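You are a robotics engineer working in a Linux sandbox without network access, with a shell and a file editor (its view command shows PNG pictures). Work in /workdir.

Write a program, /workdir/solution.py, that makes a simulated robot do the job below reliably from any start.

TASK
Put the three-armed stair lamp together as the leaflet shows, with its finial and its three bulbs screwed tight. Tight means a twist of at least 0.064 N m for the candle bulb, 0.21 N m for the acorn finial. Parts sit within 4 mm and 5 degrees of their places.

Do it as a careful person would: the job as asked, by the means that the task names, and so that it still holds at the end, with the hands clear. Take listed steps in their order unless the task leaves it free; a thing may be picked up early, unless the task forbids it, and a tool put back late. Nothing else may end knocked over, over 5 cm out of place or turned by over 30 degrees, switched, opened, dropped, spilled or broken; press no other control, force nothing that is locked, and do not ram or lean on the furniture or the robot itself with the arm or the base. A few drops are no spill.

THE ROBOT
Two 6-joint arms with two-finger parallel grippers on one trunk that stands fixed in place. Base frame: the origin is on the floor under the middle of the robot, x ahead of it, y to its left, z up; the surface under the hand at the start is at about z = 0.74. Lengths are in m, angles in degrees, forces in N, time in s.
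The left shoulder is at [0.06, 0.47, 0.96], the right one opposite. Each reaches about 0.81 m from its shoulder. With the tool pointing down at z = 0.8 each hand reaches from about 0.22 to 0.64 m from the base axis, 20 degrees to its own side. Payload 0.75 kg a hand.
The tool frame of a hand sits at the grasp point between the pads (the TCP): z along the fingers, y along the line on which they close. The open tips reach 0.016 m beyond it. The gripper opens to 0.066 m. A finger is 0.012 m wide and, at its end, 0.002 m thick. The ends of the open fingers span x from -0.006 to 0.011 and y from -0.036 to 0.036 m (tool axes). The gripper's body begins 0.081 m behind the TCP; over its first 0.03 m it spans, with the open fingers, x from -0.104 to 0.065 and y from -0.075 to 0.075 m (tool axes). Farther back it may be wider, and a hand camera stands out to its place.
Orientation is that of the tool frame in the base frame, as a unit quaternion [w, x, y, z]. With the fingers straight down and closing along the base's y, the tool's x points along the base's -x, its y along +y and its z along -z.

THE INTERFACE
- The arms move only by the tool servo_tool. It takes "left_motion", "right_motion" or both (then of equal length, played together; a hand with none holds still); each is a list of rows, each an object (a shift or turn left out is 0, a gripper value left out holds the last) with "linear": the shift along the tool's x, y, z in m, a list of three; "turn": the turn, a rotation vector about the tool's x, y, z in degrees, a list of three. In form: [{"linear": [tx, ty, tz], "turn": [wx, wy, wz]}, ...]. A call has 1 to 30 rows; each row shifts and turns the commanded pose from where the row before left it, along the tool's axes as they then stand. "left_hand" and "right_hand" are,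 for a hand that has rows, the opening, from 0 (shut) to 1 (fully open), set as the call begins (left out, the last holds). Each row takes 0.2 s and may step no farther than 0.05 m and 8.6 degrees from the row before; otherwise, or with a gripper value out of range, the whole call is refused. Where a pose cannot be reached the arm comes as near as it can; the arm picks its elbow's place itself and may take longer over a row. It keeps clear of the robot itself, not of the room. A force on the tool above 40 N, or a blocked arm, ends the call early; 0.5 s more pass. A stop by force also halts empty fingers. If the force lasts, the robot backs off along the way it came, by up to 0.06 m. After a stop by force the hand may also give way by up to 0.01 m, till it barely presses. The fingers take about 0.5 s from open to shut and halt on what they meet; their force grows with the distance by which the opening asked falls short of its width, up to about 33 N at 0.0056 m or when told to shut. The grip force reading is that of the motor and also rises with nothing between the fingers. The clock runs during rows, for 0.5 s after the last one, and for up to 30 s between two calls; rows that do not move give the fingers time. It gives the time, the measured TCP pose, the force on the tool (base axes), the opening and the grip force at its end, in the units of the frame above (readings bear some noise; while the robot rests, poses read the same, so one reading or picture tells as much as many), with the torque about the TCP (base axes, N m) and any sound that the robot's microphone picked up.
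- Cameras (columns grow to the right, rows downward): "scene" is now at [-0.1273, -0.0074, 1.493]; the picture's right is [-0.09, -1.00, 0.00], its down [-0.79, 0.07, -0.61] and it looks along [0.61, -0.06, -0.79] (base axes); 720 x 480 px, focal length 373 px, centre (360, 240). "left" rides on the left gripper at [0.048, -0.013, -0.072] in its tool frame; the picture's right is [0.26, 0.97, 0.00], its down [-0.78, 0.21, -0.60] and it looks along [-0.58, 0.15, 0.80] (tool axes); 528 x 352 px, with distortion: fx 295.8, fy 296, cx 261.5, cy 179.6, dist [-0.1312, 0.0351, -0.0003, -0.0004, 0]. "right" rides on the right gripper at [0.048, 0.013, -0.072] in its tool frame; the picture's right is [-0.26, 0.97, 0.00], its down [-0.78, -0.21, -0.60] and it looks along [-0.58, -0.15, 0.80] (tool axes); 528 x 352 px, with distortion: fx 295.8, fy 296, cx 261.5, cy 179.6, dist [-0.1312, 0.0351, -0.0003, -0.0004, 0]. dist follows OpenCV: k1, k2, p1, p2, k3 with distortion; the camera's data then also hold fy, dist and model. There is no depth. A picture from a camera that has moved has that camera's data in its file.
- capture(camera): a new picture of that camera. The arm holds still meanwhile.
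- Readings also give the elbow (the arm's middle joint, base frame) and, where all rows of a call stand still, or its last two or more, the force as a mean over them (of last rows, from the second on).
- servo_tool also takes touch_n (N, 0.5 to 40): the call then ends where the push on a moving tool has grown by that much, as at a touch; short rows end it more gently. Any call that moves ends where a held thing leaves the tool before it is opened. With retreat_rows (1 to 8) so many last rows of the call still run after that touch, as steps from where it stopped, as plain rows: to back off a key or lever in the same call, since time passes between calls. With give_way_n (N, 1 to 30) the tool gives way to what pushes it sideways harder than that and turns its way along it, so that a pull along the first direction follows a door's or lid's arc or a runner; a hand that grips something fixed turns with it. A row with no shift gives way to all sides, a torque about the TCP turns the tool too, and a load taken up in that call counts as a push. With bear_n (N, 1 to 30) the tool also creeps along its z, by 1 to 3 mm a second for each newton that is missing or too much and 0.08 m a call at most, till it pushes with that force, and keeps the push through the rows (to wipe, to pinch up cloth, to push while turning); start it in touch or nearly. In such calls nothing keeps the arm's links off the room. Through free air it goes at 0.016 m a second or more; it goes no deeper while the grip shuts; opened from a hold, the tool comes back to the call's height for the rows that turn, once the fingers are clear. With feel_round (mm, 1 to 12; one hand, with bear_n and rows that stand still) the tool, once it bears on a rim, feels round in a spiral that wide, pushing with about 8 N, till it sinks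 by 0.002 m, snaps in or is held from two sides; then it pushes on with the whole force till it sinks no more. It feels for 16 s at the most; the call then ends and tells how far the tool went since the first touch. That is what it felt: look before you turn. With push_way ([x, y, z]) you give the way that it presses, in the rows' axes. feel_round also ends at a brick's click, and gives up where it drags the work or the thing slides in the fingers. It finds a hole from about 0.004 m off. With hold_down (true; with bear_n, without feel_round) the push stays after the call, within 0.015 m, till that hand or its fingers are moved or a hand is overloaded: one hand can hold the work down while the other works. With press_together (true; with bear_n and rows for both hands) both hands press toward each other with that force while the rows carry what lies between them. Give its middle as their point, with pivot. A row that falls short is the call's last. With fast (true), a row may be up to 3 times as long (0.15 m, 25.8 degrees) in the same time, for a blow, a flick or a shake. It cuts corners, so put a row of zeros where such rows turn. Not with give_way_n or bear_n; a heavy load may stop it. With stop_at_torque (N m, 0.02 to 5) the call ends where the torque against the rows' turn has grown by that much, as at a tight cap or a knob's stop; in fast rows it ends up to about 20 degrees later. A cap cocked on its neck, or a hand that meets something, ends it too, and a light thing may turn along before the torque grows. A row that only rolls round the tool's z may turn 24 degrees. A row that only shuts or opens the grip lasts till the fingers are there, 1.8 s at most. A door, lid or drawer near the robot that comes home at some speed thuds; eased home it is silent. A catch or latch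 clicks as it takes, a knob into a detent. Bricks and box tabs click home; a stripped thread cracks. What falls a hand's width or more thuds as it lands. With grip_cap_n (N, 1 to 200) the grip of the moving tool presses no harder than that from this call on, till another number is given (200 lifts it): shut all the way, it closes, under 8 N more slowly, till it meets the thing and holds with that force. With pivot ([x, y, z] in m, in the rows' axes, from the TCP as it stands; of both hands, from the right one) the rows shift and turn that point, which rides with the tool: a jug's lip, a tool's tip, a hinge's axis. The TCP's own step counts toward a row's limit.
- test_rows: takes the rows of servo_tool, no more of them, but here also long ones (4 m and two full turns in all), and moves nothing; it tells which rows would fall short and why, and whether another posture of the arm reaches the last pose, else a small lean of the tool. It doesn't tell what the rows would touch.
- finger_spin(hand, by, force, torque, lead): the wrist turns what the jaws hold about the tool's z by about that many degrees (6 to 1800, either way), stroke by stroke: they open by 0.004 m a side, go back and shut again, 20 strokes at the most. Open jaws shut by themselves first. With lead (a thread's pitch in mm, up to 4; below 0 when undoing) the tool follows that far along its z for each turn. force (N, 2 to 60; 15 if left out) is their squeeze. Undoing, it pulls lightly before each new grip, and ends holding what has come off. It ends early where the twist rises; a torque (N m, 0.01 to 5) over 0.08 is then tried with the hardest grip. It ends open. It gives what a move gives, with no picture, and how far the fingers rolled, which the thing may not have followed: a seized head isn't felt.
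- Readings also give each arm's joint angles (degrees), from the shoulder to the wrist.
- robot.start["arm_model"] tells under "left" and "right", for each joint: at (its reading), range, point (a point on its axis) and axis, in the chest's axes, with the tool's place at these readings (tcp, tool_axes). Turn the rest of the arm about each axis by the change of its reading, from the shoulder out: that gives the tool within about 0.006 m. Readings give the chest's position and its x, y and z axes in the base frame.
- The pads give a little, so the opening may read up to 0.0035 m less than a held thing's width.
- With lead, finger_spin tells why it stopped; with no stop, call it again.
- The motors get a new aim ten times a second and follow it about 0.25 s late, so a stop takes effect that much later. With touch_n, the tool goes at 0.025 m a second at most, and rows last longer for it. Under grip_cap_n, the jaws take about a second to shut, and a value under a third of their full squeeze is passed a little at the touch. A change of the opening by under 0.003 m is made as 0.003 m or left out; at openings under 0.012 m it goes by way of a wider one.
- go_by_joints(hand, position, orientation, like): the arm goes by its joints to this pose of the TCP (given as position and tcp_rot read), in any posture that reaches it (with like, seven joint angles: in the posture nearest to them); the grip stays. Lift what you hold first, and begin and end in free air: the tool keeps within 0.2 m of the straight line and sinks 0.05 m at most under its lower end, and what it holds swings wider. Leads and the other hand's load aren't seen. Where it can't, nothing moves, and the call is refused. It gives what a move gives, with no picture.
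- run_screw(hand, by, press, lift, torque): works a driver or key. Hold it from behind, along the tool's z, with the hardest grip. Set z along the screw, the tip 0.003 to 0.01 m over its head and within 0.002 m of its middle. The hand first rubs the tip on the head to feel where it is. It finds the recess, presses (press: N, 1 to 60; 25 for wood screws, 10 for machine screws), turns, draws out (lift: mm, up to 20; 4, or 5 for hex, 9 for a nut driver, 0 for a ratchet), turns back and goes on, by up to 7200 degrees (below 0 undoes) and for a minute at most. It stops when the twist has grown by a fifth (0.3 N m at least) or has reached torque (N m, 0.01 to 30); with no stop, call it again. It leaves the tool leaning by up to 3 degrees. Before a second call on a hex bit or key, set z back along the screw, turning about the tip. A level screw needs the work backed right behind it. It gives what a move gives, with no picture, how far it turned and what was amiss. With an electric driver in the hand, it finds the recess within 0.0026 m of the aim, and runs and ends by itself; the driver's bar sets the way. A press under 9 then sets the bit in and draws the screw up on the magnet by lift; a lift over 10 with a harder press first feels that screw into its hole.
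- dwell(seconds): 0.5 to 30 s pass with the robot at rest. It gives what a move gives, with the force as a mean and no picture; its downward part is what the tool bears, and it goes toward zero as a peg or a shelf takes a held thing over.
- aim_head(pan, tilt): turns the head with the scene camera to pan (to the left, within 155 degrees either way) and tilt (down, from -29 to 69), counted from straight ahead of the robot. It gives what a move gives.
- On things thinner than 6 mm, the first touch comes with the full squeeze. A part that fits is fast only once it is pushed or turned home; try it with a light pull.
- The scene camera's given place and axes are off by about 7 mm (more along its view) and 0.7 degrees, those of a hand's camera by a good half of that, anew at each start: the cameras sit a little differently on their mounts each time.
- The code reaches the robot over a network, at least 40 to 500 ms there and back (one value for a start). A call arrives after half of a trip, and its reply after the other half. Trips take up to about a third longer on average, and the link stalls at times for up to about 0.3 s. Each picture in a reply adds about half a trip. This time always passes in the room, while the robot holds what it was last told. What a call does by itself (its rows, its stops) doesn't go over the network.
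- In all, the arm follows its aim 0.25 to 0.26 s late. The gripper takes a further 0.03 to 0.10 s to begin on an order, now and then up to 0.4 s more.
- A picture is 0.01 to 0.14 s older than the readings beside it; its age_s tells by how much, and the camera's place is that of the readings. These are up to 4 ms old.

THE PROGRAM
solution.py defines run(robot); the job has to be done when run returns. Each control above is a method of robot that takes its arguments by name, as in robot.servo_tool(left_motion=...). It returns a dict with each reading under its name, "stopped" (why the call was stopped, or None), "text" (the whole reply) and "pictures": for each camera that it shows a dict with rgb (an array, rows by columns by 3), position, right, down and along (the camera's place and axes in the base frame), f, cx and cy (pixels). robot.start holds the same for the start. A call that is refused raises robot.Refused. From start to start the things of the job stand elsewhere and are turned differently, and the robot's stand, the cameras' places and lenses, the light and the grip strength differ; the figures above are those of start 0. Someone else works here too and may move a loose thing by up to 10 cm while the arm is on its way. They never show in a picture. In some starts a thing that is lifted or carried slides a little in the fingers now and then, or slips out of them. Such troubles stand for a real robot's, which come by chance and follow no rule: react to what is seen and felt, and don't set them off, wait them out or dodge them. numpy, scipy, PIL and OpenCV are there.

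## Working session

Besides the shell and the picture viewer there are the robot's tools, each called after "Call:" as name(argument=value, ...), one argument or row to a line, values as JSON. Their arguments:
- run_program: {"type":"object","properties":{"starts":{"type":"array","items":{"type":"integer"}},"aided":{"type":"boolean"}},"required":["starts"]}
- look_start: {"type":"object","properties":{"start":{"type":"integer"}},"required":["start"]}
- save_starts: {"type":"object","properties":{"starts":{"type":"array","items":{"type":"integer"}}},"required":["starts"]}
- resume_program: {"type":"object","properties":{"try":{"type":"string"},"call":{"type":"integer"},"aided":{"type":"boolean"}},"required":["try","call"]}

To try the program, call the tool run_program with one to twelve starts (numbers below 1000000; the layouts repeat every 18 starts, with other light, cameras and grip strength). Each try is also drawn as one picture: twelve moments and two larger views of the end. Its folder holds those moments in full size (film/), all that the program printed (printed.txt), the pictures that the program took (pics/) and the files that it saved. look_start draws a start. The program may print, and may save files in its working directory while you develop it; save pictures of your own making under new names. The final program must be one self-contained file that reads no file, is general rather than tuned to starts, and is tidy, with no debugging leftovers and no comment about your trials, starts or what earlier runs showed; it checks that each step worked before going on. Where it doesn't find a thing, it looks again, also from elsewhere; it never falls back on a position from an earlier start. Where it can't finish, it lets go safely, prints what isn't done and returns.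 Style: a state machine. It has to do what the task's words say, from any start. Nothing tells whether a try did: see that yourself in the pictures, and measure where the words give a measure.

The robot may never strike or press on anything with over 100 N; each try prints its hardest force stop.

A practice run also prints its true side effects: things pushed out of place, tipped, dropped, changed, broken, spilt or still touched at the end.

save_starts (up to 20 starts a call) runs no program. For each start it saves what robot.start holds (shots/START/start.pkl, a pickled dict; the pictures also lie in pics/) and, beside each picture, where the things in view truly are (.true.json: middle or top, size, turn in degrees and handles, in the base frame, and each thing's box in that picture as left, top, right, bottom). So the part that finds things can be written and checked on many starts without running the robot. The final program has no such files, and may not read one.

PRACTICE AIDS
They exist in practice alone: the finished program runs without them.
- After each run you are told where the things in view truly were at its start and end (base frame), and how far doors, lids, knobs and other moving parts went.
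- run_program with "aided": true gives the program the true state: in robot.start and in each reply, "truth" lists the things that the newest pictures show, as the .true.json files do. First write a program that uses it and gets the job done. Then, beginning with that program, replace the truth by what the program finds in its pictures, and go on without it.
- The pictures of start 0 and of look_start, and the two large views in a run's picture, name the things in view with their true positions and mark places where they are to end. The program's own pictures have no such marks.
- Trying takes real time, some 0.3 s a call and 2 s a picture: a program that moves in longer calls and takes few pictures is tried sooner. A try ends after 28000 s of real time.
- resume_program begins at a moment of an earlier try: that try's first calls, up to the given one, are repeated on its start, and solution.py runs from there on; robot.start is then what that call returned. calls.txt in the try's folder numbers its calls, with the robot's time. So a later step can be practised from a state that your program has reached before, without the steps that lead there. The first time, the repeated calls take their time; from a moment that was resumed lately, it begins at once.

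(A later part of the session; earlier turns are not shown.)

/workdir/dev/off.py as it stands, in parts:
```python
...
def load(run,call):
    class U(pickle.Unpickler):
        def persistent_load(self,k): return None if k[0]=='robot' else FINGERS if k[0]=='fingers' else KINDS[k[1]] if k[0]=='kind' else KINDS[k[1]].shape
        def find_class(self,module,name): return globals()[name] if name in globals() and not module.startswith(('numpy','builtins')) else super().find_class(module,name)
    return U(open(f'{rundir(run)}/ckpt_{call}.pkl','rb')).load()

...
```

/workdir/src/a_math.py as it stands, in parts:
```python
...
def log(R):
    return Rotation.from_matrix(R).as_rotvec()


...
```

```bash
cd /workdir; cat dev/off.py | head -60; cat dev/ov.py | head -20; rm -f tmp/a.png; python3 dev/ov.py 037_start139 "range(228,247)" 3 1 | tail -5
```

```text
# exec this: offline access to the sources and to checkpoints.  job=load('016_start39',170)
import glob,pickle,io,sys,types,time
exec(''.join(open(f).read() for f in sorted(glob.glob('/workdir/src/*.py'))))
np.set_printoptions(precision=2,suppress=True,linewidth=200)
def say(*a): print(*[np.round(w,2) if isinstance(w,(float,np.ndarray)) else w for w in a])
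def note_fit(*a): pass
def truth_near(*a): return ''
Setting.say=lambda *a: None
KINDS=catalogue(); FINGERS=Shape(finger_solids())
def rundir(run): return glob.glob(f'/workdir/runs/*{run}')[-1]
def log_of(run): return pickle.load(open(rundir(run)+'/log.pkl','rb'))
def load(run,call):
    class U(pickle.Unpickler):
        def persistent_load(self,k): return None if k[0]=='robot' else FINGERS if k[0]=='fingers' else KINDS[k[1]] if k[0]=='kind' else KINDS[k[1]].shape
        def find_class(self,module,name): return globals()[name] if name in globals() and not module.startswith(('numpy','builtins')) else super().find_class(module,name)
    return U(open(f'{rundir(run)}/ckpt_{call}.pkl','rb')).load()

NAMES = {'lamp foot': 'foot', 'lamp arm': 'arm', 'fluted shade': 'shade', 'hub cover': 'cover', 'turned column': 'column',
         'candle bulb': 'bulb', 'acorn finial': 'finial', 'bulb holder': 'bulb holder', 'arm holder': 'arm holder',
         'leaflet': 'leaflet'}


def pic_files(run):
    import os
    d=rundir(run); L=log_of(run)
    return dict(zip([i+1 for i,c in enumerate(L['calls']) if c[0]=='capture'],[f for f in sorted(glob.glob(d+'/pics/*.png'),key=lambda f:int(os.path.basename(f).split('_')[0])) if not os.path.basename(f).startswith('000')]))

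_W={}
def scene_at(run,call):
    """(world, view, truth) as believed at a look of a run; hands are posed roughly"""
    import copy
    L=log_of(run); n=next(n for n in L['notes'] if n[0]=='look' and n[1]==call); files=pic_files(run)
    class R: start=L['start']; Refused=Exception
    global catalogue
    catalogue=lambda: KINDS
    if run not in _W: _W[run]=World(R)
    w=_W[run]
    def view_of(n):
        cam=n[2]; p=dict(L['calls'][n[1]-1][2]['pictures'][cam]); p['rgb']=cv2.imread(files[n[1]])[:,:,::-1]
        c=table_colour(p['rgb']); v=View(p,n[3],np.array([137.,150,124]) if c is None else c); return v
    if w.table_sides is None: w.find_table(view_of(next(n for n in L['notes'] if n[0]=='look')))
    r=next(c[2] for c in L['calls'][:call][::-1] if c[0]!='capture' and not isinstance(c[2],str))
    for h,(T,o,off) in zip(w.hands,n[5]):
        h.read(r); h.offset.value=off.copy(); h.play.value*=0; h.base.local=np.eye(4); h.base.local=T@inv(h.T)
    v=view_of(n); v.camera=w.eye if n[2]=='scene' else w.hands[n[2]=='right'].camera
    v.camera.local=inv(v.camera.parent.T)@v.T
    w.belief.P*=0
    for t in w.things: t.known=False; t.put(np.eye(4))
    for i,name,T,o in n[4]: w.things[i].known=True; w.things[i].put(T)
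    v.camera.loosen(0.3,2,v.T)
    w.mask_robot(v)
    return w,v,L['calls'][call-1][2].get('truth',[])

def draw(v,shape,T,im,col):
    for x,y in Contour(v,shape,T,(),spacing=3).found: im[int(y+.5),int(x+.5)]=col

def montage(ims,cols,scale=1,path='/workdir/tmp/a.png'):
    h,w=max(i.shape[0] for i in ims),max(i.shape[1] for i in ims); rows=-(-len(ims)//cols); out=np.zeros((rows*h,cols*w,3),np.uint8)
    for k,i in enumerate(ims): out[k//cols*h:k//cols*h+i.shape[0],k%cols*w:k%cols*w+i.shape[1]]=i
    cv2.imwrite(path,cv2.resize(out[:,:,::-1],None,fx=scale,fy=scale,interpolation=cv2.INTER_AREA if scale<1 else cv2.INTER_CUBIC))
# ov.py RUN calls(list expr) [cols] [scale] [-n no overlay]: pictures with believed edges -> tmp/a.png
import sys,pickle,glob,os
sys.path.insert(0,'/workdir/dev'); from mont import mont
for f in sorted(glob.glob('/workdir/src/[a-e]_*.py')): exec(open(f).read())
a=[x for x in sys.argv[1:] if not x.startswith('-')]
d=glob.glob(f'/workdir/runs/*{a[0]}')[-1]; L=pickle.load(open(d+'/log.pkl','rb'))
want=eval(a[1]); cols=int(a[2]) if len(a)>2 else 2; sc=float(a[3]) if len(a)>3 else 1
kinds=catalogue(); looks={n[1]:n for n in L['notes'] if n[0]=='look'}
ims=[];labs=[]
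files=dict(zip([i+1 for i,c in enumerate(L['calls']) if c[0]=='capture'],[f for f in sorted(glob.glob(d+'/pics/*.png'),key=lambda f:int(os.path.basename(f).split('_')[0])) if not os.path.basename(f).startswith('000')]))
for c in want:
    if c>len(L['calls']) or L['calls'][c-1][0]!='capture': continue
    cam=L['calls'][c-1][1]['camera']; p=dict(L['calls'][c-1][2]['pictures'][cam])
    p['rgb']=cv2.imread(files[c])[:,:,::-1]
    im=cv2.resize(np.ascontiguousarray(p['rgb']),None,fx=sc,fy=sc,interpolation=cv2.INTER_CUBIC if sc>1 else cv2.INTER_AREA)
    if c in looks and '-n' not in sys.argv:
        n=looks[c]; v=View(p,n[3],np.array([137.,150,124]))
        for i,name,T,o in n[4]:
            ct=Contour(v,kinds[name].shape,T,[(kinds[m].shape,U) for j,m,U,_ in n[4] if j!=i and norm(U[:3,3]-T[:3,3])<.25],spacing=4)
            col={True:(0,255,0),False:(255,0,0),None:(255,0,255),'-':(0,128,255)}[o]
['228 left', '230 left', '239 left', '242 left', '244 left']
```

View /workdir/tmp/a.png

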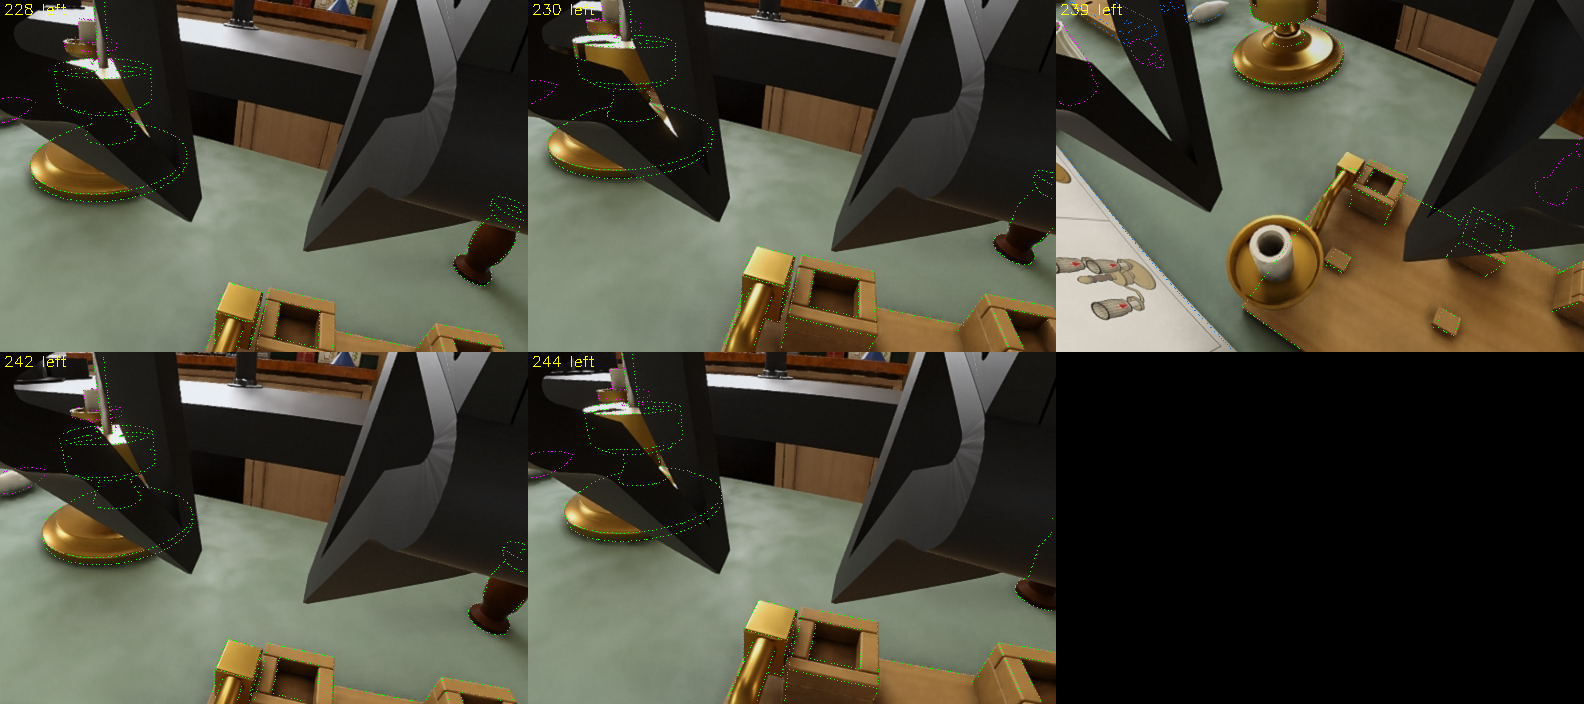

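```bash
cd /workdir; python3 dev/lg.py 037_start143 955 1190 | cut -c1-170 | grep -vE 'STATE|settled|grip |in hand' | head -90
```

```text
966 put shade on arm [242.5  -35.52 829.41] cost 0.0 [68.5  27.89 81.84 -2.18 68.65  2.87]
969   seen [  2.76  -4.78 112.83] virtual [  2.8   -3.72 112.62] tilt [-1.28  1.19  0.63] F [-5.89 -1.55 -0.18] e 0.8
973   seen [ 1.02  1.41 18.16] virtual [ 0.68  2.96 17.64] tilt [-0.53  0.06  0.29] F [ 3.9   1.66 -1.51] e 0.8
979   hover [-0.63 -0.04  9.09] virtual [-0.6  -0.03  9.09] tilt [-0.47  0.41  0.44] F [ 2.98  1.7  -1.11] e 0.6
980   pressed [-0.55 -0.63  4.14] virtual [-0.02 -0.05  3.75] tilt [-0.22  0.1   0.42] F [-4.26  0.73  0.21] e 1.0
981   seen [ 0.53 -1.37  4.77] virtual [0.74 0.44 3.92] tilt [-0.68  0.58  0.55] F [-4.26  0.73  0.21] e 1.0
982   borne [-0.37 -1.17  3.05] virtual [1.26 0.21 1.23] tilt [-0.13 -0.21  0.57] F [-1.82 -1.42 -1.99] e 0.5
983   seen [-0.49 -2.04  3.54] virtual [1.05 0.32 1.35] tilt [ 0.15 -0.45  0.6 ] F [-1.82 -1.42 -1.99] e 0.5
984   pressed [-1.99 -1.32  2.38] virtual [-0.1  -0.13 -2.85] tilt [ 1.01 -1.51  0.32] F [-3.67 -0.33  3.21] e 1.0
985   pressed [-2.06 -1.3   2.39] virtual [-0.01 -0.01 -3.  ] tilt [ 1.01 -1.54  0.33] F [-3.7  -0.6   4.91] e 1.4
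986   seen [-2.02 -2.28  3.11] virtual [ 0.03  0.05 -2.62] tilt [ 0.85 -1.49  0.45] F [-3.7  -0.61  4.91] e 1.4
991 released False [-1.21 -3.99  2.82] 1.48 [([0.263, -0.036, 0.871], -45.0, 18, [0.82, 0.921])]
991 TROUBLE the shade does not seem to sit in its place
994 take shade 5 right pitch -45.0 yaw 285.0 cost 0.93 [ 0.82 52.63 70.45 42.62 72.96 58.92]
1006 put shade on arm [261.6  159.58 827.61] cost 1.03 [  81.16   47.75   62.68  -44.45   37.4  -112.74]
1014   seen [  2.83   2.32 114.43] virtual [  2.86   2.27 113.81] tilt [-0.53  0.21 -0.04] F [ 7.42 -3.73 -0.22] e 1.5
1020   seen [-0.09  3.97 19.17] virtual [ 0.43  2.51 19.18] tilt [-0.17 -0.07 -0.03] F [-4.33  3.67 -0.06] e 0.6
1024   hover [-0.01 -0.7   9.36] virtual [-0.06 -0.6   9.36] tilt [-0.   -0.11 -0.75] F [-5.25  1.78 -0.15] e 1.5
1025   pressed [ 1.45 -1.14  5.78] virtual [-0.05  0.03  3.65] tilt [ 0.9   0.46 -0.66] F [ 2.14 -1.24  3.22] e 1.3
1026   seen [-1.74 18.6   6.27] virtual [-2.64 18.35  3.86] tilt [0.6  0.3  8.72] F [ 2.32 -0.88  3.22] e 1.3
1028   borne [2.15 2.27 8.02] virtual [-1.67  1.24 -0.09] tilt [ 0.1  -0.11  0.61] F [-3.54  1.6   4.96] e 1.9
1029   seen [-0.91  9.37  8.25] virtual [-3.84  6.63  0.27] tilt [-6.82 -2.64  0.64] F [-3.54  1.6   4.96] e 1.9
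1032   seen [-2.81 14.84 21.38] virtual [-2.26 13.36 21.22] tilt [-11.3   -4.34   1.14] F [-0.74  0.21 -3.31] e 1.3
1037 regain (0.8061037756770281, array([-16.4 ,  -4.42,   0.38,   3.36, -13.61,   4.91]))
1037   seen [-5.12 17.29 22.92] virtual [-4.58 15.49 23.72] tilt [-16.45  -4.8    0.32] F [-5.72  1.81  0.24] e 1.1
1044   hover [ 0.99 13.55 19.23] virtual [-0.12  0.56 15.88] tilt [-7.55 -2.93 -1.23] F [-8.62  0.48 -0.07] e 2.9
1045   pressed [ 0.94 13.53 17.08] virtual [-0.02  0.49  3.7 ] tilt [-7.5  -3.11 -1.21] F [-9.36  1.97  3.22] e 2.0
1046   seen [ 0.76 15.52 17.98] virtual [0.55 1.25 4.61] tilt [-8.26 -3.33 -1.15] F [-9.36  1.97  3.22] e 2.0
1047   borne [ 0.74 15.96 18.59] virtual [-1.32  0.95 11.69] tilt [-8.47 -4.92  1.48] F [-0.58 -0.56 -0.5 ] e 0.5
1048   seen [ 0.1  17.57 18.62] virtual [-1.32  1.65 11.82] tilt [-9.19 -5.24  1.48] F [-0.58 -0.56 -0.5 ] e 0.5
1051   seen [-5.63 26.2  44.  ] virtual [-31.26  17.64  -5.26] tilt [-12.79 -12.76   3.61] F [-6.77  1.39 -1.36] e 1.7
1051 TROUBLE no room to set the shade in as it is held
1053 TROUBLE the shade cannot be set down as it is held
1054 put shade on None [ 459.9  -110.    766.53] cost 0.96 [ 54.55  38.64  95.08 -38.18  33.91  84.75]
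1061   seen [ 0.13  0.24 38.93] virtual [-38.18   0.28   4.35] tilt [0.95 0.43 0.02] F [-0.87 -0.8  -0.94] e 0.4
1063   seen [-0.1  -0.05 16.55] virtual [-15.96  -0.05  -0.28] tilt [-0.12 -0.   -0.22] F [ 0.22 -0.8  -1.12] e 0.2
1067   hover [ 0.08 -0.76  4.2 ] virtual [-4.11 -0.76  1.48] tilt [ 0.4  -0.34  0.29] F [-0.35  3.3   2.13] e 0.7
1068   pressed [ 0.   -0.96 -1.35] virtual [ 2.85  0.01 -0.24] tilt [-0.24 -0.64 -0.26] F [-5.03 -1.1   1.15] e 1.6
1069   seen [ 0.05 -1.07 -0.68] virtual [ 3.06  0.03 -0.04] tilt [-0.18 -0.65 -0.15] F [-5.03 -1.1   1.15] e 1.6
1074 released True None 87.84 [([0.424, -0.113, 0.767], -95.0, 88, [0.729, 0.806])]
1075 take shade 4 right pitch -45.0 yaw 225.0 cost 1.08 [  6.61  53.21  64.68  48.18  32.07 107.71]
1088 put shade on arm [279.16 167.25 827.48] cost 2.07 [  78.49   47.07   59.7   -37.18   36.03 -126.36]
1101   seen [ -0.25   0.55 112.04] virtual [ -0.08   0.25 111.87] tilt [ 0.01 -0.1  -0.03] F [ 6.96 -5.    0.09] e 0.8
1105   seen [-5.14 13.87 21.72] virtual [-4.61 12.86 21.42] tilt [-7.39  9.23 -0.24] F [-4.64  3.68 -0.46] e 0.7
1111   hover [ 0.33 -0.56  8.98] virtual [ 0.26 -0.5   8.98] tilt [ 1.08 -0.37 -0.18] F [-4.58  0.75  0.76] e 1.2
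1112   pressed [ 1.45 -1.24  7.1 ] virtual [-0.04  0.03  3.67] tilt [ 2.42 -1.23 -0.31] F [ 0.64 -0.91  3.01] e 1.2
1113   seen [-1.5   4.64  7.54] virtual [-2.35  4.68  4.39] tilt [-0.58  2.48 -0.37] F [ 0.64 -0.91  3.01] e 1.2
1114   borne [-0.68  1.43  6.94] virtual [-1.31  1.17  1.38] tilt [-0.03  0.24  0.2 ] F [-0.21  0.81  3.79] e 1.5
1115   seen [-3.56  6.43  7.48] virtual [-3.3   4.98  1.78] tilt [-2.76  2.87  0.09] F [-0.21  0.81  3.79] e 1.5
1118   seen [-4.41  7.92 21.89] virtual [-3.91  7.02 21.66] tilt [-3.98  3.32  0.63] F [-0.11 -0.81 -2.7 ] e 1.1
1118 TROUBLE no room to set the shade in as it is held
1124 TROUBLE the shade cannot be set down as it is held
1125 put shade on None [ 275.1  -230.    766.53] cost 0.38 [  36.07   33.34  102.54    9.91   58.82 -151.71]
1130   seen [-0.06 -1.12 41.49] virtual [-40.7   -0.27   3.91] tilt [-0.39  0.33  0.08] F [0.95 0.4  0.74] e 0.1
1132   seen [-0.12 -0.2  17.18] virtual [-16.11   0.37   1.45] tilt [-0.13  0.2   0.13] F [-0.91  0.4   1.37] e 0.3
1136   hover [ 0.02 -0.06  4.8 ] virtual [-4.77 -0.06  0.56] tilt [-0.44  0.22 -0.24] F [-0.93 -1.5  -1.84] e 0.4
1137   pressed [-0.02 -0.4  -1.31] virtual [ 2.2   0.   -0.18] tilt [ 0.09 -0.28  0.2 ] F [-4.84  0.5   2.44] e 1.2
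1138   seen [-0.15 -1.16 -0.1 ] virtual [ 2.09 -0.01 -0.14] tilt [-0.1  -0.1   0.23] F [-4.84  0.5   2.44] e 1.2
1143 released True None 87.55 [([0.322, -0.233, 0.767], -85.0, 88, [0.738, 0.797])]
1144 take shade 6 left pitch -30.0 yaw 135.0 cost 0.25 [  70.48   35.34   73.69   -7.01   60.31 -125.68]
1158 put shade on arm [269.06 159.41 825.54] cost 0.7 [ 69.47   9.38 121.45 -36.91  47.48 -77.95]
1161   seen [  5.5   -0.13 110.01] virtual [  3.64   1.27 110.14] tilt [ 0.46  0.42 -1.46] F [-3.21  0.32  0.06] e 0.4
1165   seen [ 0.35  2.08 19.88] virtual [-0.09  1.42 20.02] tilt [ 0.34  0.08 -0.76] F [-0.57 -0.12 -1.1 ] e 0.2
1168   hover [-0.67 -0.41  8.89] virtual [-0.75 -0.23  8.89] tilt [ 0.34 -0.01 -1.14] F [-1.26 -0.12  1.49] e 0.4
1169   pressed [-0.07 -0.91  2.46] virtual [-0.02  0.08  3.69] tilt [ 0.29 -0.   -0.66] F [-0.4  -0.69  0.61] e 0.4
1170   seen [-0.66  1.14  2.8 ] virtual [-1.24  1.01  3.95] tilt [ 0.95 -0.91 -0.41] F [-0.4  -0.69  0.61] e 0.4
1171   pressed [-1.69  0.02 -2.16] virtual [ 0.11 -0.09 -3.  ] tilt [ 0.78 -1.   -0.97] F [-0.82  0.57  1.76] e 0.4
1172   seen [-1.77  1.1  -2.21] virtual [-0.12  0.02 -2.99] tilt [ 0.77 -0.94 -1.07] F [-0.81  0.57  1.76] e 0.4
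1177 released True [-3.08  0.5  -2.48] 1.47 [([0.273, 0.156, 0.865], -19.0, 0, [0.825, 0.906])]
1178 take shade 5 right pitch -60.0 yaw 180.0 cost 1.25 [ 55.64  37.44  98.75 -45.37  31.71  91.57]
```

```bash
cd /workdir; cat > tmp/t.py <<'EOF'
import pickle,numpy as np
L=pickle.load(open('runs/037_start143/log.pkl','rb'))
for i in list(range(975,995))+list(range(1010,1052))+list(range(1098,1120)):
    c=L['calls'][i-1]
    if c[0]=='capture':
        print(i,[(t['name'][-5:],np.round(np.array(t['centre'])*1e3).astype(int).tolist(),t.get('turn'),t['tilt']) for t in c[2]['truth'] if t['name'] in('lamp foot',) or (t['name']=='fluted shade' and t['centre'][2]>.8)])
EOF
python3 tmp/t.py; rm -f tmp/a.png; python3 dev/ov.py 037_start143 "[986,991,1020,1026,1029,1037,1046,1105,1113]" 3 1 | tail -1
```

```text
981 [(' foot', [318, 55, 834], None, 0), ('shade', [246, -34, 876], None, 1)]
983 [(' foot', [318, 55, 834], None, 0), ('shade', [246, -33, 875], None, 1)]
986 [(' foot', [318, 55, 834], None, 0), ('shade', [246, -33, 874], None, 1)]
991 [(' foot', [318, 55, 834], None, 0), ('shade', [263, -36, 871], None, 18)]
994 [(' foot', [318, 55, 834], None, 0), ('shade', [263, -36, 871], None, 18)]
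1014 [(' foot', [318, 55, 834], None, 0), ('shade', [263, -36, 871], None, 18), ('shade', [263, 161, 982], None, 1)]
1020 [(' foot', [318, 55, 834], None, 0), ('shade', [263, -36, 871], None, 18), ('shade', [263, 158, 887], None, 1)]
1026 [(' foot', [318, 55, 834], None, 0), ('shade', [263, -36, 871], None, 18), ('shade', [266, 160, 874], None, 0)]
1029 [(' foot', [318, 56, 834], None, 0), ('shade', [261, -34, 871], None, 18), ('shade', [277, 168, 877], None, 13)]
1032 [(' foot', [318, 56, 834], None, 0), ('shade', [261, -34, 871], None, 18), ('shade', [276, 167, 890], None, 14)]
1036 [(' foot', [318, 56, 834], None, 0), ('shade', [261, -34, 871], None, 18), ('shade', [279, 166, 890], None, 17)]
1037 [(' foot', [318, 56, 834], None, 0), ('shade', [261, -34, 871], None, 18), ('shade', [279, 165, 889], None, 17)]
1046 [(' foot', [318, 57, 834], None, 0), ('shade', [261, -34, 871], None, 18), ('shade', [274, 168, 885], None, 9)]
1048 [(' foot', [318, 57, 834], None, 0), ('shade', [261, -34, 871], None, 18), ('shade', [272, 168, 886], None, 11)]
1051 [(' foot', [318, 57, 834], None, 0), ('shade', [261, -34, 871], None, 18), ('shade', [266, 166, 909], None, 18)]
1101 [(' foot', [318, 57, 834], None, 0), ('shade', [262, -34, 871], None, 18), ('shade', [284, 168, 979], None, 1)]
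1105 [(' foot', [318, 57, 834], None, 0), ('shade', [262, -34, 871], None, 18), ('shade', [278, 165, 888], None, 13)]
1113 [(' foot', [318, 57, 834], None, 0), ('shade', [262, -34, 871], None, 18), ('shade', [281, 165, 875], None, 5)]
1115 [(' foot', [318, 57, 834], None, 0), ('shade', [262, -34, 871], None, 18), ('shade', [280, 164, 875], None, 6)]
1118 [(' foot', [318, 57, 834], None, 0), ('shade', [262, -34, 871], None, 18), ('shade', [280, 164, 889], None, 6)]
['986 right', '991 right', '1020 right', '1026 right', '1029 right', '1037 right', '1046 right', '1105 right', '1113 right']
```

View /workdir/tmp/a.png

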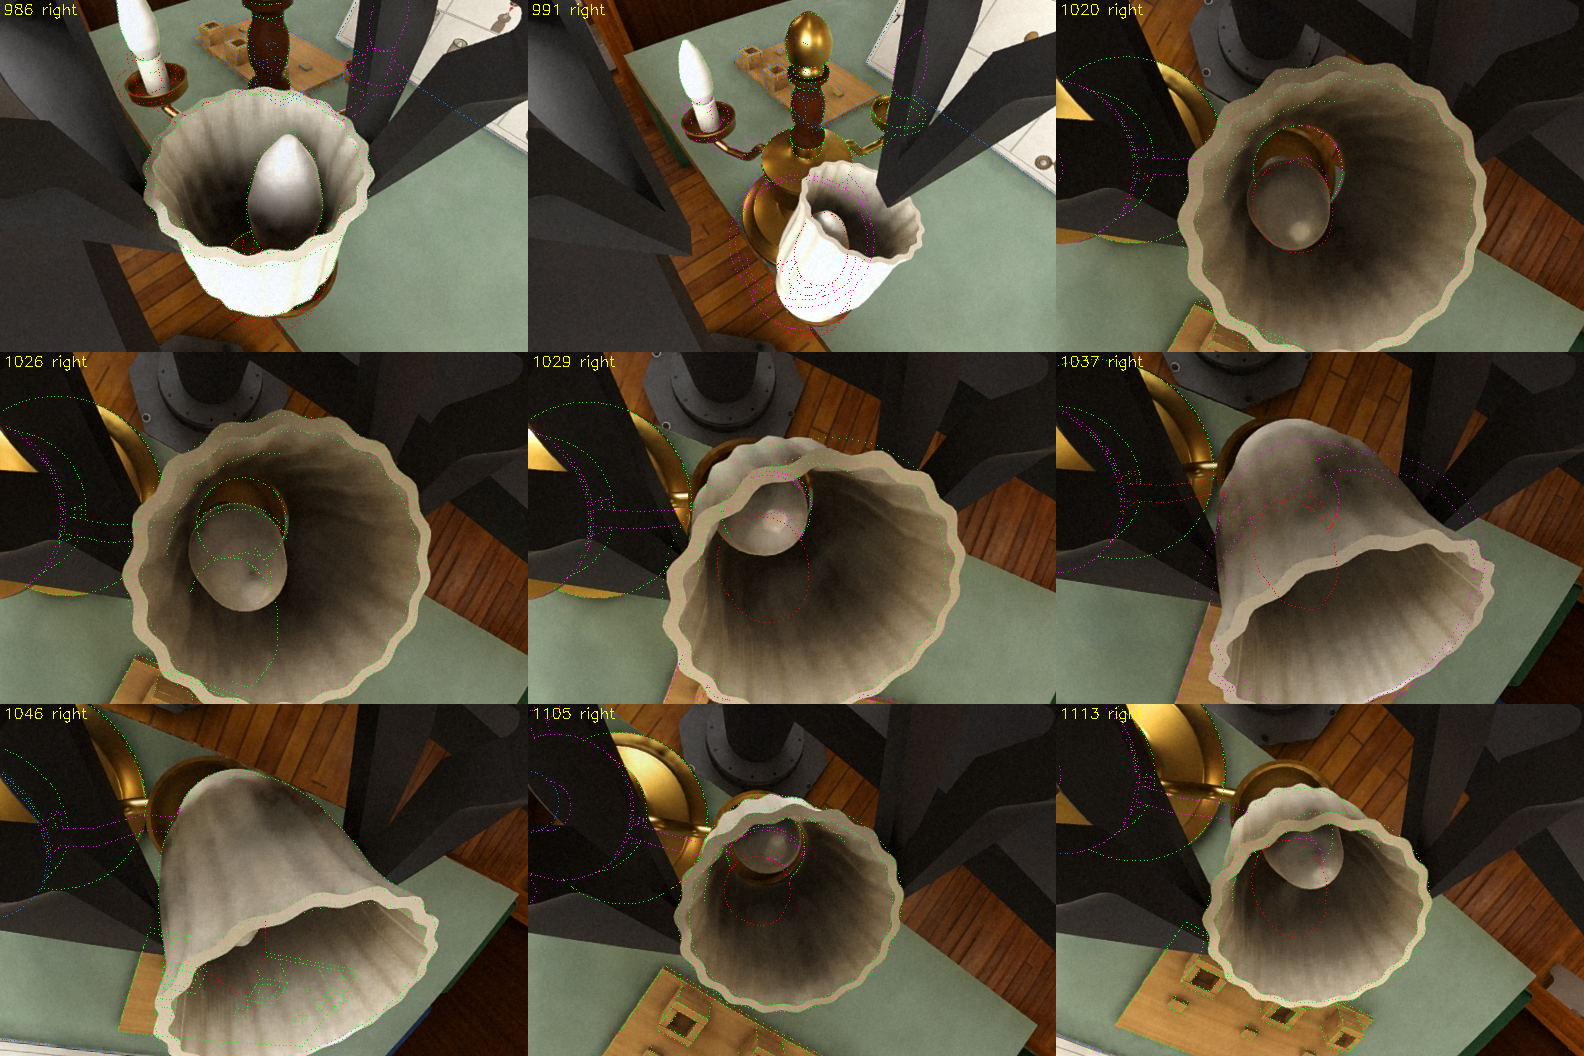

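```bash
cd /workdir; python3 dev/lg.py 037_start143 1013 1030 -f | cut -c1-170; sed -n 1,215p src/h_world.py
```

```text
1014   fit foot#3 s0.85 n30 [-0.1 -0.1 -0.   1.1 -0.9  0.2] sig [0.2 0.2 0.3 1.2 1.2 1.1]
1014   fit arm holder#1 s0.37 n59 [-0.1  0.  -0.  -0.1 -1.1 -0.8] sig [0.2 0.1 0.2 0.8 1.1 1.5]
1014   fit arm#8 s0.80 n99 [ 0.3 -0.4 -0.4 -0.4 -0.9 -1. ] sig [0.3 0.2 0.2 0.5 0.9 1.1]
1014   fit bulb#12 s0.96 n42 [ 0.2  0.2  0.1 -0.6 -2.2  0.5] sig [0.5 0.3 0.8 0.5 0.5 0.9]
1014   fit shade#5 s0.59 n383 [-0.1  0.5 -0.  -0.5  0.2  0.8] sig [ 1.2  1.2 20.1  0.4  0.4  0.6]
1014   fit arm#9 s0.40 n106 [-0.3 -0.  -0.5  1.8 -1.5 -0.7] sig [0.3 0.2 0.3 0.4 0.4 0.8]
1014   seen [  2.83   2.32 114.43] virtual [  2.86   2.27 113.81] tilt [-0.53  0.21 -0.04] F [ 7.42 -3.73 -0.22] e 1.5
1020   fit foot#3 s0.83 n48 [-0.  -0.   0.   0.8  0.3 -0. ] sig [0.2 0.2 0.3 0.8 0.8 1. ]
1020   fit arm holder#1 s0.67 n73 [-0.   0.   0.  -0.7 -0.4 -0.5] sig [0.1 0.1 0.2 0.7 0.8 1.1]
1020   fit bulb#12 s0.34 n74 [ 0.5  0.1  0.  -0.5 -1.2  0.3] sig [0.5 0.3 0.8 0.5 0.4 0.6]
1020   fit cover#10 s1.00 n12 [ 0.1 -0.   0.   0.2  0.4 -0.1] sig [0.2 0.2 0.6 0.3 0.3 0.6]
1020   fit shade#5 s0.60 n353 [ 0.2  0.7 -0.  -0.6  0.2  0.6] sig [ 0.9  0.9 20.1  0.4  0.4  0.5]
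1020   fit arm#9 s0.39 n92 [-0.  -0.  -6.7  9.   3.9 -0.1] sig [0.3 0.2 0.3 0.5 0.4 0.7]
1020   seen [-0.09  3.97 19.17] virtual [ 0.43  2.51 19.18] tilt [-0.17 -0.07 -0.03] F [-4.33  3.67 -0.06] e 0.6
1024   hover [-0.01 -0.7   9.36] virtual [-0.06 -0.6   9.36] tilt [-0.   -0.11 -0.75] F [-5.25  1.78 -0.15] e 1.5
1025   pressed [ 1.45 -1.14  5.78] virtual [-0.05  0.03  3.65] tilt [ 0.9   0.46 -0.66] F [ 2.14 -1.24  3.22] e 1.3
1026   fit foot#3 s0.89 n64 [ 0.  -0.   0.   0.1  0.2  0.2] sig [0.2 0.1 0.3 0.6 0.6 0.8]
1026   fit arm holder#1 s0.67 n68 [-0.   0.  -0.  -0.4 -0.4 -0.4] sig [0.1 0.1 0.1 0.6 0.6 0.8]
1026   fit bulb#12 s0.53 n84 [ 0.1 -0.1  0.  -1.2 -1.4  1.9] sig [0.5 0.3 0.8 0.5 0.4 0.6]
1026   fit shade#5 s0.60 n348 [-0.5 -0.3  0.  -0.1  0.   0.5] sig [ 1.5  1.7 20.1  0.4  0.4  0.5]
1026   fit arm#9 s0.67 n68 [-0.  -0.1 -9.5 12.5  5.6 -0.2] sig [0.2 0.2 0.3 0.4 0.4 0.5]
1026   seen [-1.74 18.6   6.27] virtual [-2.64 18.35  3.86] tilt [0.6  0.3  8.72] F [ 2.32 -0.88  3.22] e 1.3
1028   borne [2.15 2.27 8.02] virtual [-1.67  1.24 -0.09] tilt [ 0.1  -0.11  0.61] F [-3.54  1.6   4.96] e 1.9
1029   fit foot#3 s0.89 n67 [ 0.   0.   0.   0.   0.6 -0.3] sig [0.2 0.2 0.3 0.8 0.7 0.9]
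1029   fit arm holder#1 s0.42 n67 [ 0.   0.   0.6  0.7 -1.1  0.1] sig [0.1 0.1 0.1 0.6 0.7 0.9]
1029   fit bulb#12 s0.12 n84 [ 0.  -0.1  0.1 -0.7  0.2  0.1] sig [0.6 0.6 0.9 0.8 0.7 0.9]
1029   fit cover#10 s0.88 n12 [ 0.1 -0.   0.   0.3  0.6 -0.1] sig [0.2 0.2 0.6 0.4 0.4 0.6]
1029   fit shade#5 s0.62 n351 [-5.8  7.2  0.  -1.7 -0.7  2. ] sig [ 1.4  2.  20.1  0.5  0.4  0.5]
1029   fit arm#9 s0.38 n65 [-0.2  0.   2.5 -3.9 -0.6  0.1] sig [0.5 0.5 0.5 0.5 0.5 0.9]
1029   seen [-0.91  9.37  8.25] virtual [-3.84  6.63  0.27] tilt [-6.82 -2.64  0.64] F [-3.54  1.6   4.96] e 1.9


# ---------------------------------------------------------------- the robot among the things

class Head:
    """The scene camera's pose as the robot gives it."""

    def __init__(self, picture):
        self.T = from_picture(picture)

    @staticmethod
    def jacobian():
        return np.zeros((6, Belief.SIZE))


class World:
    """All that is known about the robot and the table, kept up to date from pictures."""

    SEEN = 0.5

    def __init__(self, robot):
        self.robot, self.belief, self.rng = robot, Belief(), np.random.default_rng(0)
        self.kinds, self.open_fingers = catalogue(), Shape(finger_solids())
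        self.free_room = Shape([Lathe([(0, 0), (160, 0), (160, 150), (0, 150)], BRASS)], 8 * MM)
        self.hands = [Hand(self.belief, self.call, robot.start, name) for name in ('left', 'right')]
        self.head = Head(robot.start['pictures']['scene'])
        self.eye = Body(self.belief, np.eye(4), self.head)
        self.eye.loosen(0.6, (5, 5, 9), self.eye.T)
        self.things = [Thing(self.belief, kind) for kind in self.kinds.values() for _ in range(kind.count)]
        self.table_colours, self.table_sides, self.mirages = {}, None, []
        self.reserved, self.to_come, self.cramped = [], [], False

    def call(self, tool, **arguments):
        try:
            reply = getattr(self.robot, tool)(**arguments)
        except self.robot.Refused as refusal:
            raise Refusal(f'{tool} was refused: {refusal}') from None
        if 'left_position' in reply:
            for hand in self.hands:
                hand.read(reply)
        return reply

    def all(self, name):
        return [thing for thing in self.things if thing.kind.name == name]

    def known(self, but=()):
        return [thing for thing in self.things if thing.known and thing not in but]

    def on_table(self, points):
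        """How far each point (x, y) lies inside the table's edge."""
        return -(points @ self.table_sides[:, :2].T + self.table_sides[:, 2]).max(-1)

    # -- looking

    def find_table(self, view):
        """Takes the table's outline from the green that a view from the head shows."""
        green = cv2.morphologyEx((view.share[..., GREEN] > 0.6).astype(np.uint8), cv2.MORPH_OPEN, np.ones((5, 5)))
        _, patches, sizes, _ = cv2.connectedComponentsWithStats(green)
        pixels = np.argwhere(patches == 1 + np.argmax(sizes[1:, cv2.CC_STAT_AREA]))[:, ::-1]
        outline = cv2.convexHull(pixels.astype(np.int32))[:, 0]
        self.table_sides = ConvexHull(view.on_level(outline, TABLE_Z)[:, :2]).equations

    def table_in(self, view):
        """The pixels of a view that look down on the table, well inside its edge."""
        pixels = np.mgrid[0:view.width:4, 0:view.height:4].T
        inside = self.on_table(view.on_level(pixels, TABLE_Z)[..., :2]) > 15 * MM
        return cv2.resize(inside.astype(np.uint8), (view.width, view.height), interpolation=cv2.INTER_NEAREST) > 0

    def picture(self, hand=None):
        """A new view from a hand's camera, or from the head."""
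        name, camera = (hand.name, hand.camera) if hand else ('scene', self.eye)
        picture = self.call('capture', camera=name)['pictures'][name]
        if hand:
            hand.read_picture(picture)
        else:
            self.head.T = from_picture(picture)
        colour = table_colour(picture['rgb'])
        if colour is not None or name not in self.table_colours:
            self.table_colours[name] = np.array([137.0, 150.0, 124.0]) if colour is None else colour
        view = View(picture, camera.T, self.table_colours[name])
        view.camera = camera
        return view

    def mask_robot(self, view):
        view.robot_depth[:] = 9
        for hand in self.hands:
            if view.camera is not hand.camera:
                for centre, radius in zip(*hand.balls()):
                    view.hide_behind(centre + CUBE * (0.85 * radius + 4 * MM), 1)
                continue
            depths = np.arange(16, -65, -4)
            sections = [[(x, y + hand.opening / MM / 2, z) for x in s[:2] for y in s[2:]]
                        for z, s in zip(depths, map(finger_section, depths))]
            for mirror in (1, -1):
                for piece in zip(sections, sections[1:]):
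                    view.hide_behind(apply(hand.T, np.vstack(piece) * (MM, mirror * MM, MM)), 3)

    def find_fingers(self, hand, view):
        """Measures how the camera sits on the hand, from the open fingers in its picture."""
        relation = hand.fingers.against(hand.camera)
        spread = relation @ self.belief.P @ relation.T
        fit = best_fit(view, self.open_fingers, hand.T, spread, [], False, self.rng)
        if fit is None or fit.support < 0.4:
            return False
        self.belief.update(fit.rows @ relation, fit.values, fit.noise())
        view.T = hand.camera.T
        return True

    def in_front_of(self, view, thing, T):
        """The known things that may hide parts of a thing at pose T."""
        eye, middle = view.T[:3, 3], apply(T, thing.shape.centre)
        way, found = unit(middle - eye), []
        for other in self.known(but=[thing]):
            to = other.middle - eye
            if norm(to - way * np.clip(to @ way, 0, norm(middle - eye))) < other.shape.radius + thing.shape.radius:
                found.append((other.shape, other.T))
        return found

    def measure(self, view, thing, thorough):
        """Fits a thing near where it is believed to be, and learns from that.

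        Gives True if it is there, False if it is not, and None if this view cannot tell.
        """
        relation, others = thing.against(view.camera), self.in_front_of(view, thing, thing.T)
        spread, fit, play, merit = relation @ self.belief.P @ relation.T, None, None, -1
        pockets_filled = thing.kind.name == 'foot' and all(arm.in_lamp for arm in self.all('arm'))
        looks_round = thing.kind.is_round or pockets_filled
        for k, wider in enumerate(thing.plays()[:3 if thorough else 1]):
            tried = best_fit(view, thing.shape, thing.T, spread + wider, others, looks_round, self.rng)
            if tried is None:
                return None
            if tried.support * min(1, tried.edges / max((fit or tried).edges, 1) + 0.2) - 0.025 * k > merit:
                fit, play, merit = tried, wider, tried.support - 0.025 * k
        note_fit(self, view, thing, fit)
        if fit.support < self.SEEN or fit.edges < 20:
            return False if fit.support < 0.35 and fit.edges >= 30 else None
        if self.belief.surprise(fit.rows @ relation, fit.values, fit.noise()) > 25:
            if fit.support < 0.6:
                return None
            self.belief.P[thing.slot, thing.slot] += play + np.outer(fit.step, fit.step)
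        self.learn(view, thing, fit)
        return True

    def learn(self, view, thing, fit):
        self.belief.update(fit.rows @ thing.against(view.camera), fit.values, fit.noise())
        view.T = view.camera.T
        if thing.kind.name == 'foot' and not any(arm.in_lamp or arm.grip is not None for arm in self.all('arm')):
            turn, margin = pocket_turn(view, thing.T)
            if abs(turn) > 5 * DEG and margin > 0.03:
                say('pockets turned', turn / DEG, margin)
                thing.local = thing.local @ rz(turn)
                thing.loosen(3 * UP, 0, thing.T)

    def look(self, hand=None, first=()):
        """Takes a picture and measures all that it shows; gives the view, with the outcome for each thing."""
        view = self.picture(hand)
        self.mask_robot(view)
        sizes = {}
        for thing in self.known():
            middle = apply(inv(view.T), thing.middle)
            size = view.focal[0] * thing.shape.radius / norm(middle)
            outside = np.abs(view.project(middle) - view.middle) - view.middle
            if middle[2] > 0 and outside.max() < size and (hand is None or norm(middle) < 0.45 or thing in first):
                sizes[thing] = size
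        view.outcome = {}
        order = sorted(sizes, key=lambda t: (t.kind.name == 'leaflet', t.parent is not None, t in first, -sizes[t]))
        for thing in order:
            view.outcome[thing] = seen = self.measure(view, thing, thing in first)
            if seen is not None:
                thing.misses = 0 if seen else thing.misses + (1 if hand or not thing.is_loose else 3)
        return view

    # -- keeping clear

    @staticmethod
    def gaps(centres, radii, obstacles, limit):
        """For each set of balls, its least distance from the obstacles (shape, pose), up to limit."""
        least = np.full(len(centres), limit)
        for shape, T in obstacles:
            offset = centres - apply(T, shape.centre)
            near = np.einsum('kni,kni->kn', offset, offset) < (shape.radius + radii + limit) ** 2
            sets, balls = np.nonzero(near)
            if len(sets):
                np.minimum.at(least, sets, shape.distance(apply(inv(T), centres[sets, balls])) - radii[balls])
        return least

    def obstacles(self, but=()):
        return [(thing.shape, thing.T) for thing in self.known(but)]

    def clearance(self, hand, q, opening, obstacles, limit=30 * MM, others=True, floor=TABLE_Z):
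        """For each posture, how far the hand and arm stay from the table, the obstacles and the rest of the robot."""
        frames, gripper = hand.frames(q), gripper_balls(opening)
        limb = limb_balls(frames)
        centres = np.concatenate([apply(frames[-1], gripper[:, :3]), limb], 1)
        radii = np.r_[gripper[:, 3], LIMB_RADII]
        padded = radii + np.where(radii > 16 * MM, 4 * MM, 0)
        lowest = (centres[..., 2] - 2 * padded + radii).min(1)
        least = np.minimum(self.gaps(centres, padded, obstacles, limit), lowest - floor)
        bench = np.maximum(centres[:, :len(gripper), 0] - 0.195, centres[:, :len(gripper), 2] - 0.84)
        least = np.minimum(least, (bench - padded[:len(gripper)]).min(1))
        body = centres[:, :len(BODY_BALLS) - 3, None]
        own = np.linalg.norm(body - limb[:, None], axis=3) - BODY_BALLS[:-3, 3, None] - (LIMB_RADII - 10 * MM)
        least = np.minimum(least, np.where(own.min((1, 2)) < 0, -1, 1))
        if others:
            there, sizes = self.other(hand).balls()
            big, large = radii > 10 * MM, sizes > 10 * MM
            apart = np.linalg.norm(centres[:, big, None] - there[large], axis=3) - radii[big, None] - sizes[large]
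            least = np.minimum(least, apart.min((1, 2)) - 40 * MM)
        return least

    def load_clearance(self, thing, poses, obstacles, limit=30 * MM):
        points = apply(poses, thing.shape.skin[:250])
        least = self.gaps(points, np.zeros(points.shape[1]), obstacles, limit)
        return np.minimum(least, points[..., 2].min(1) - TABLE_Z)
```

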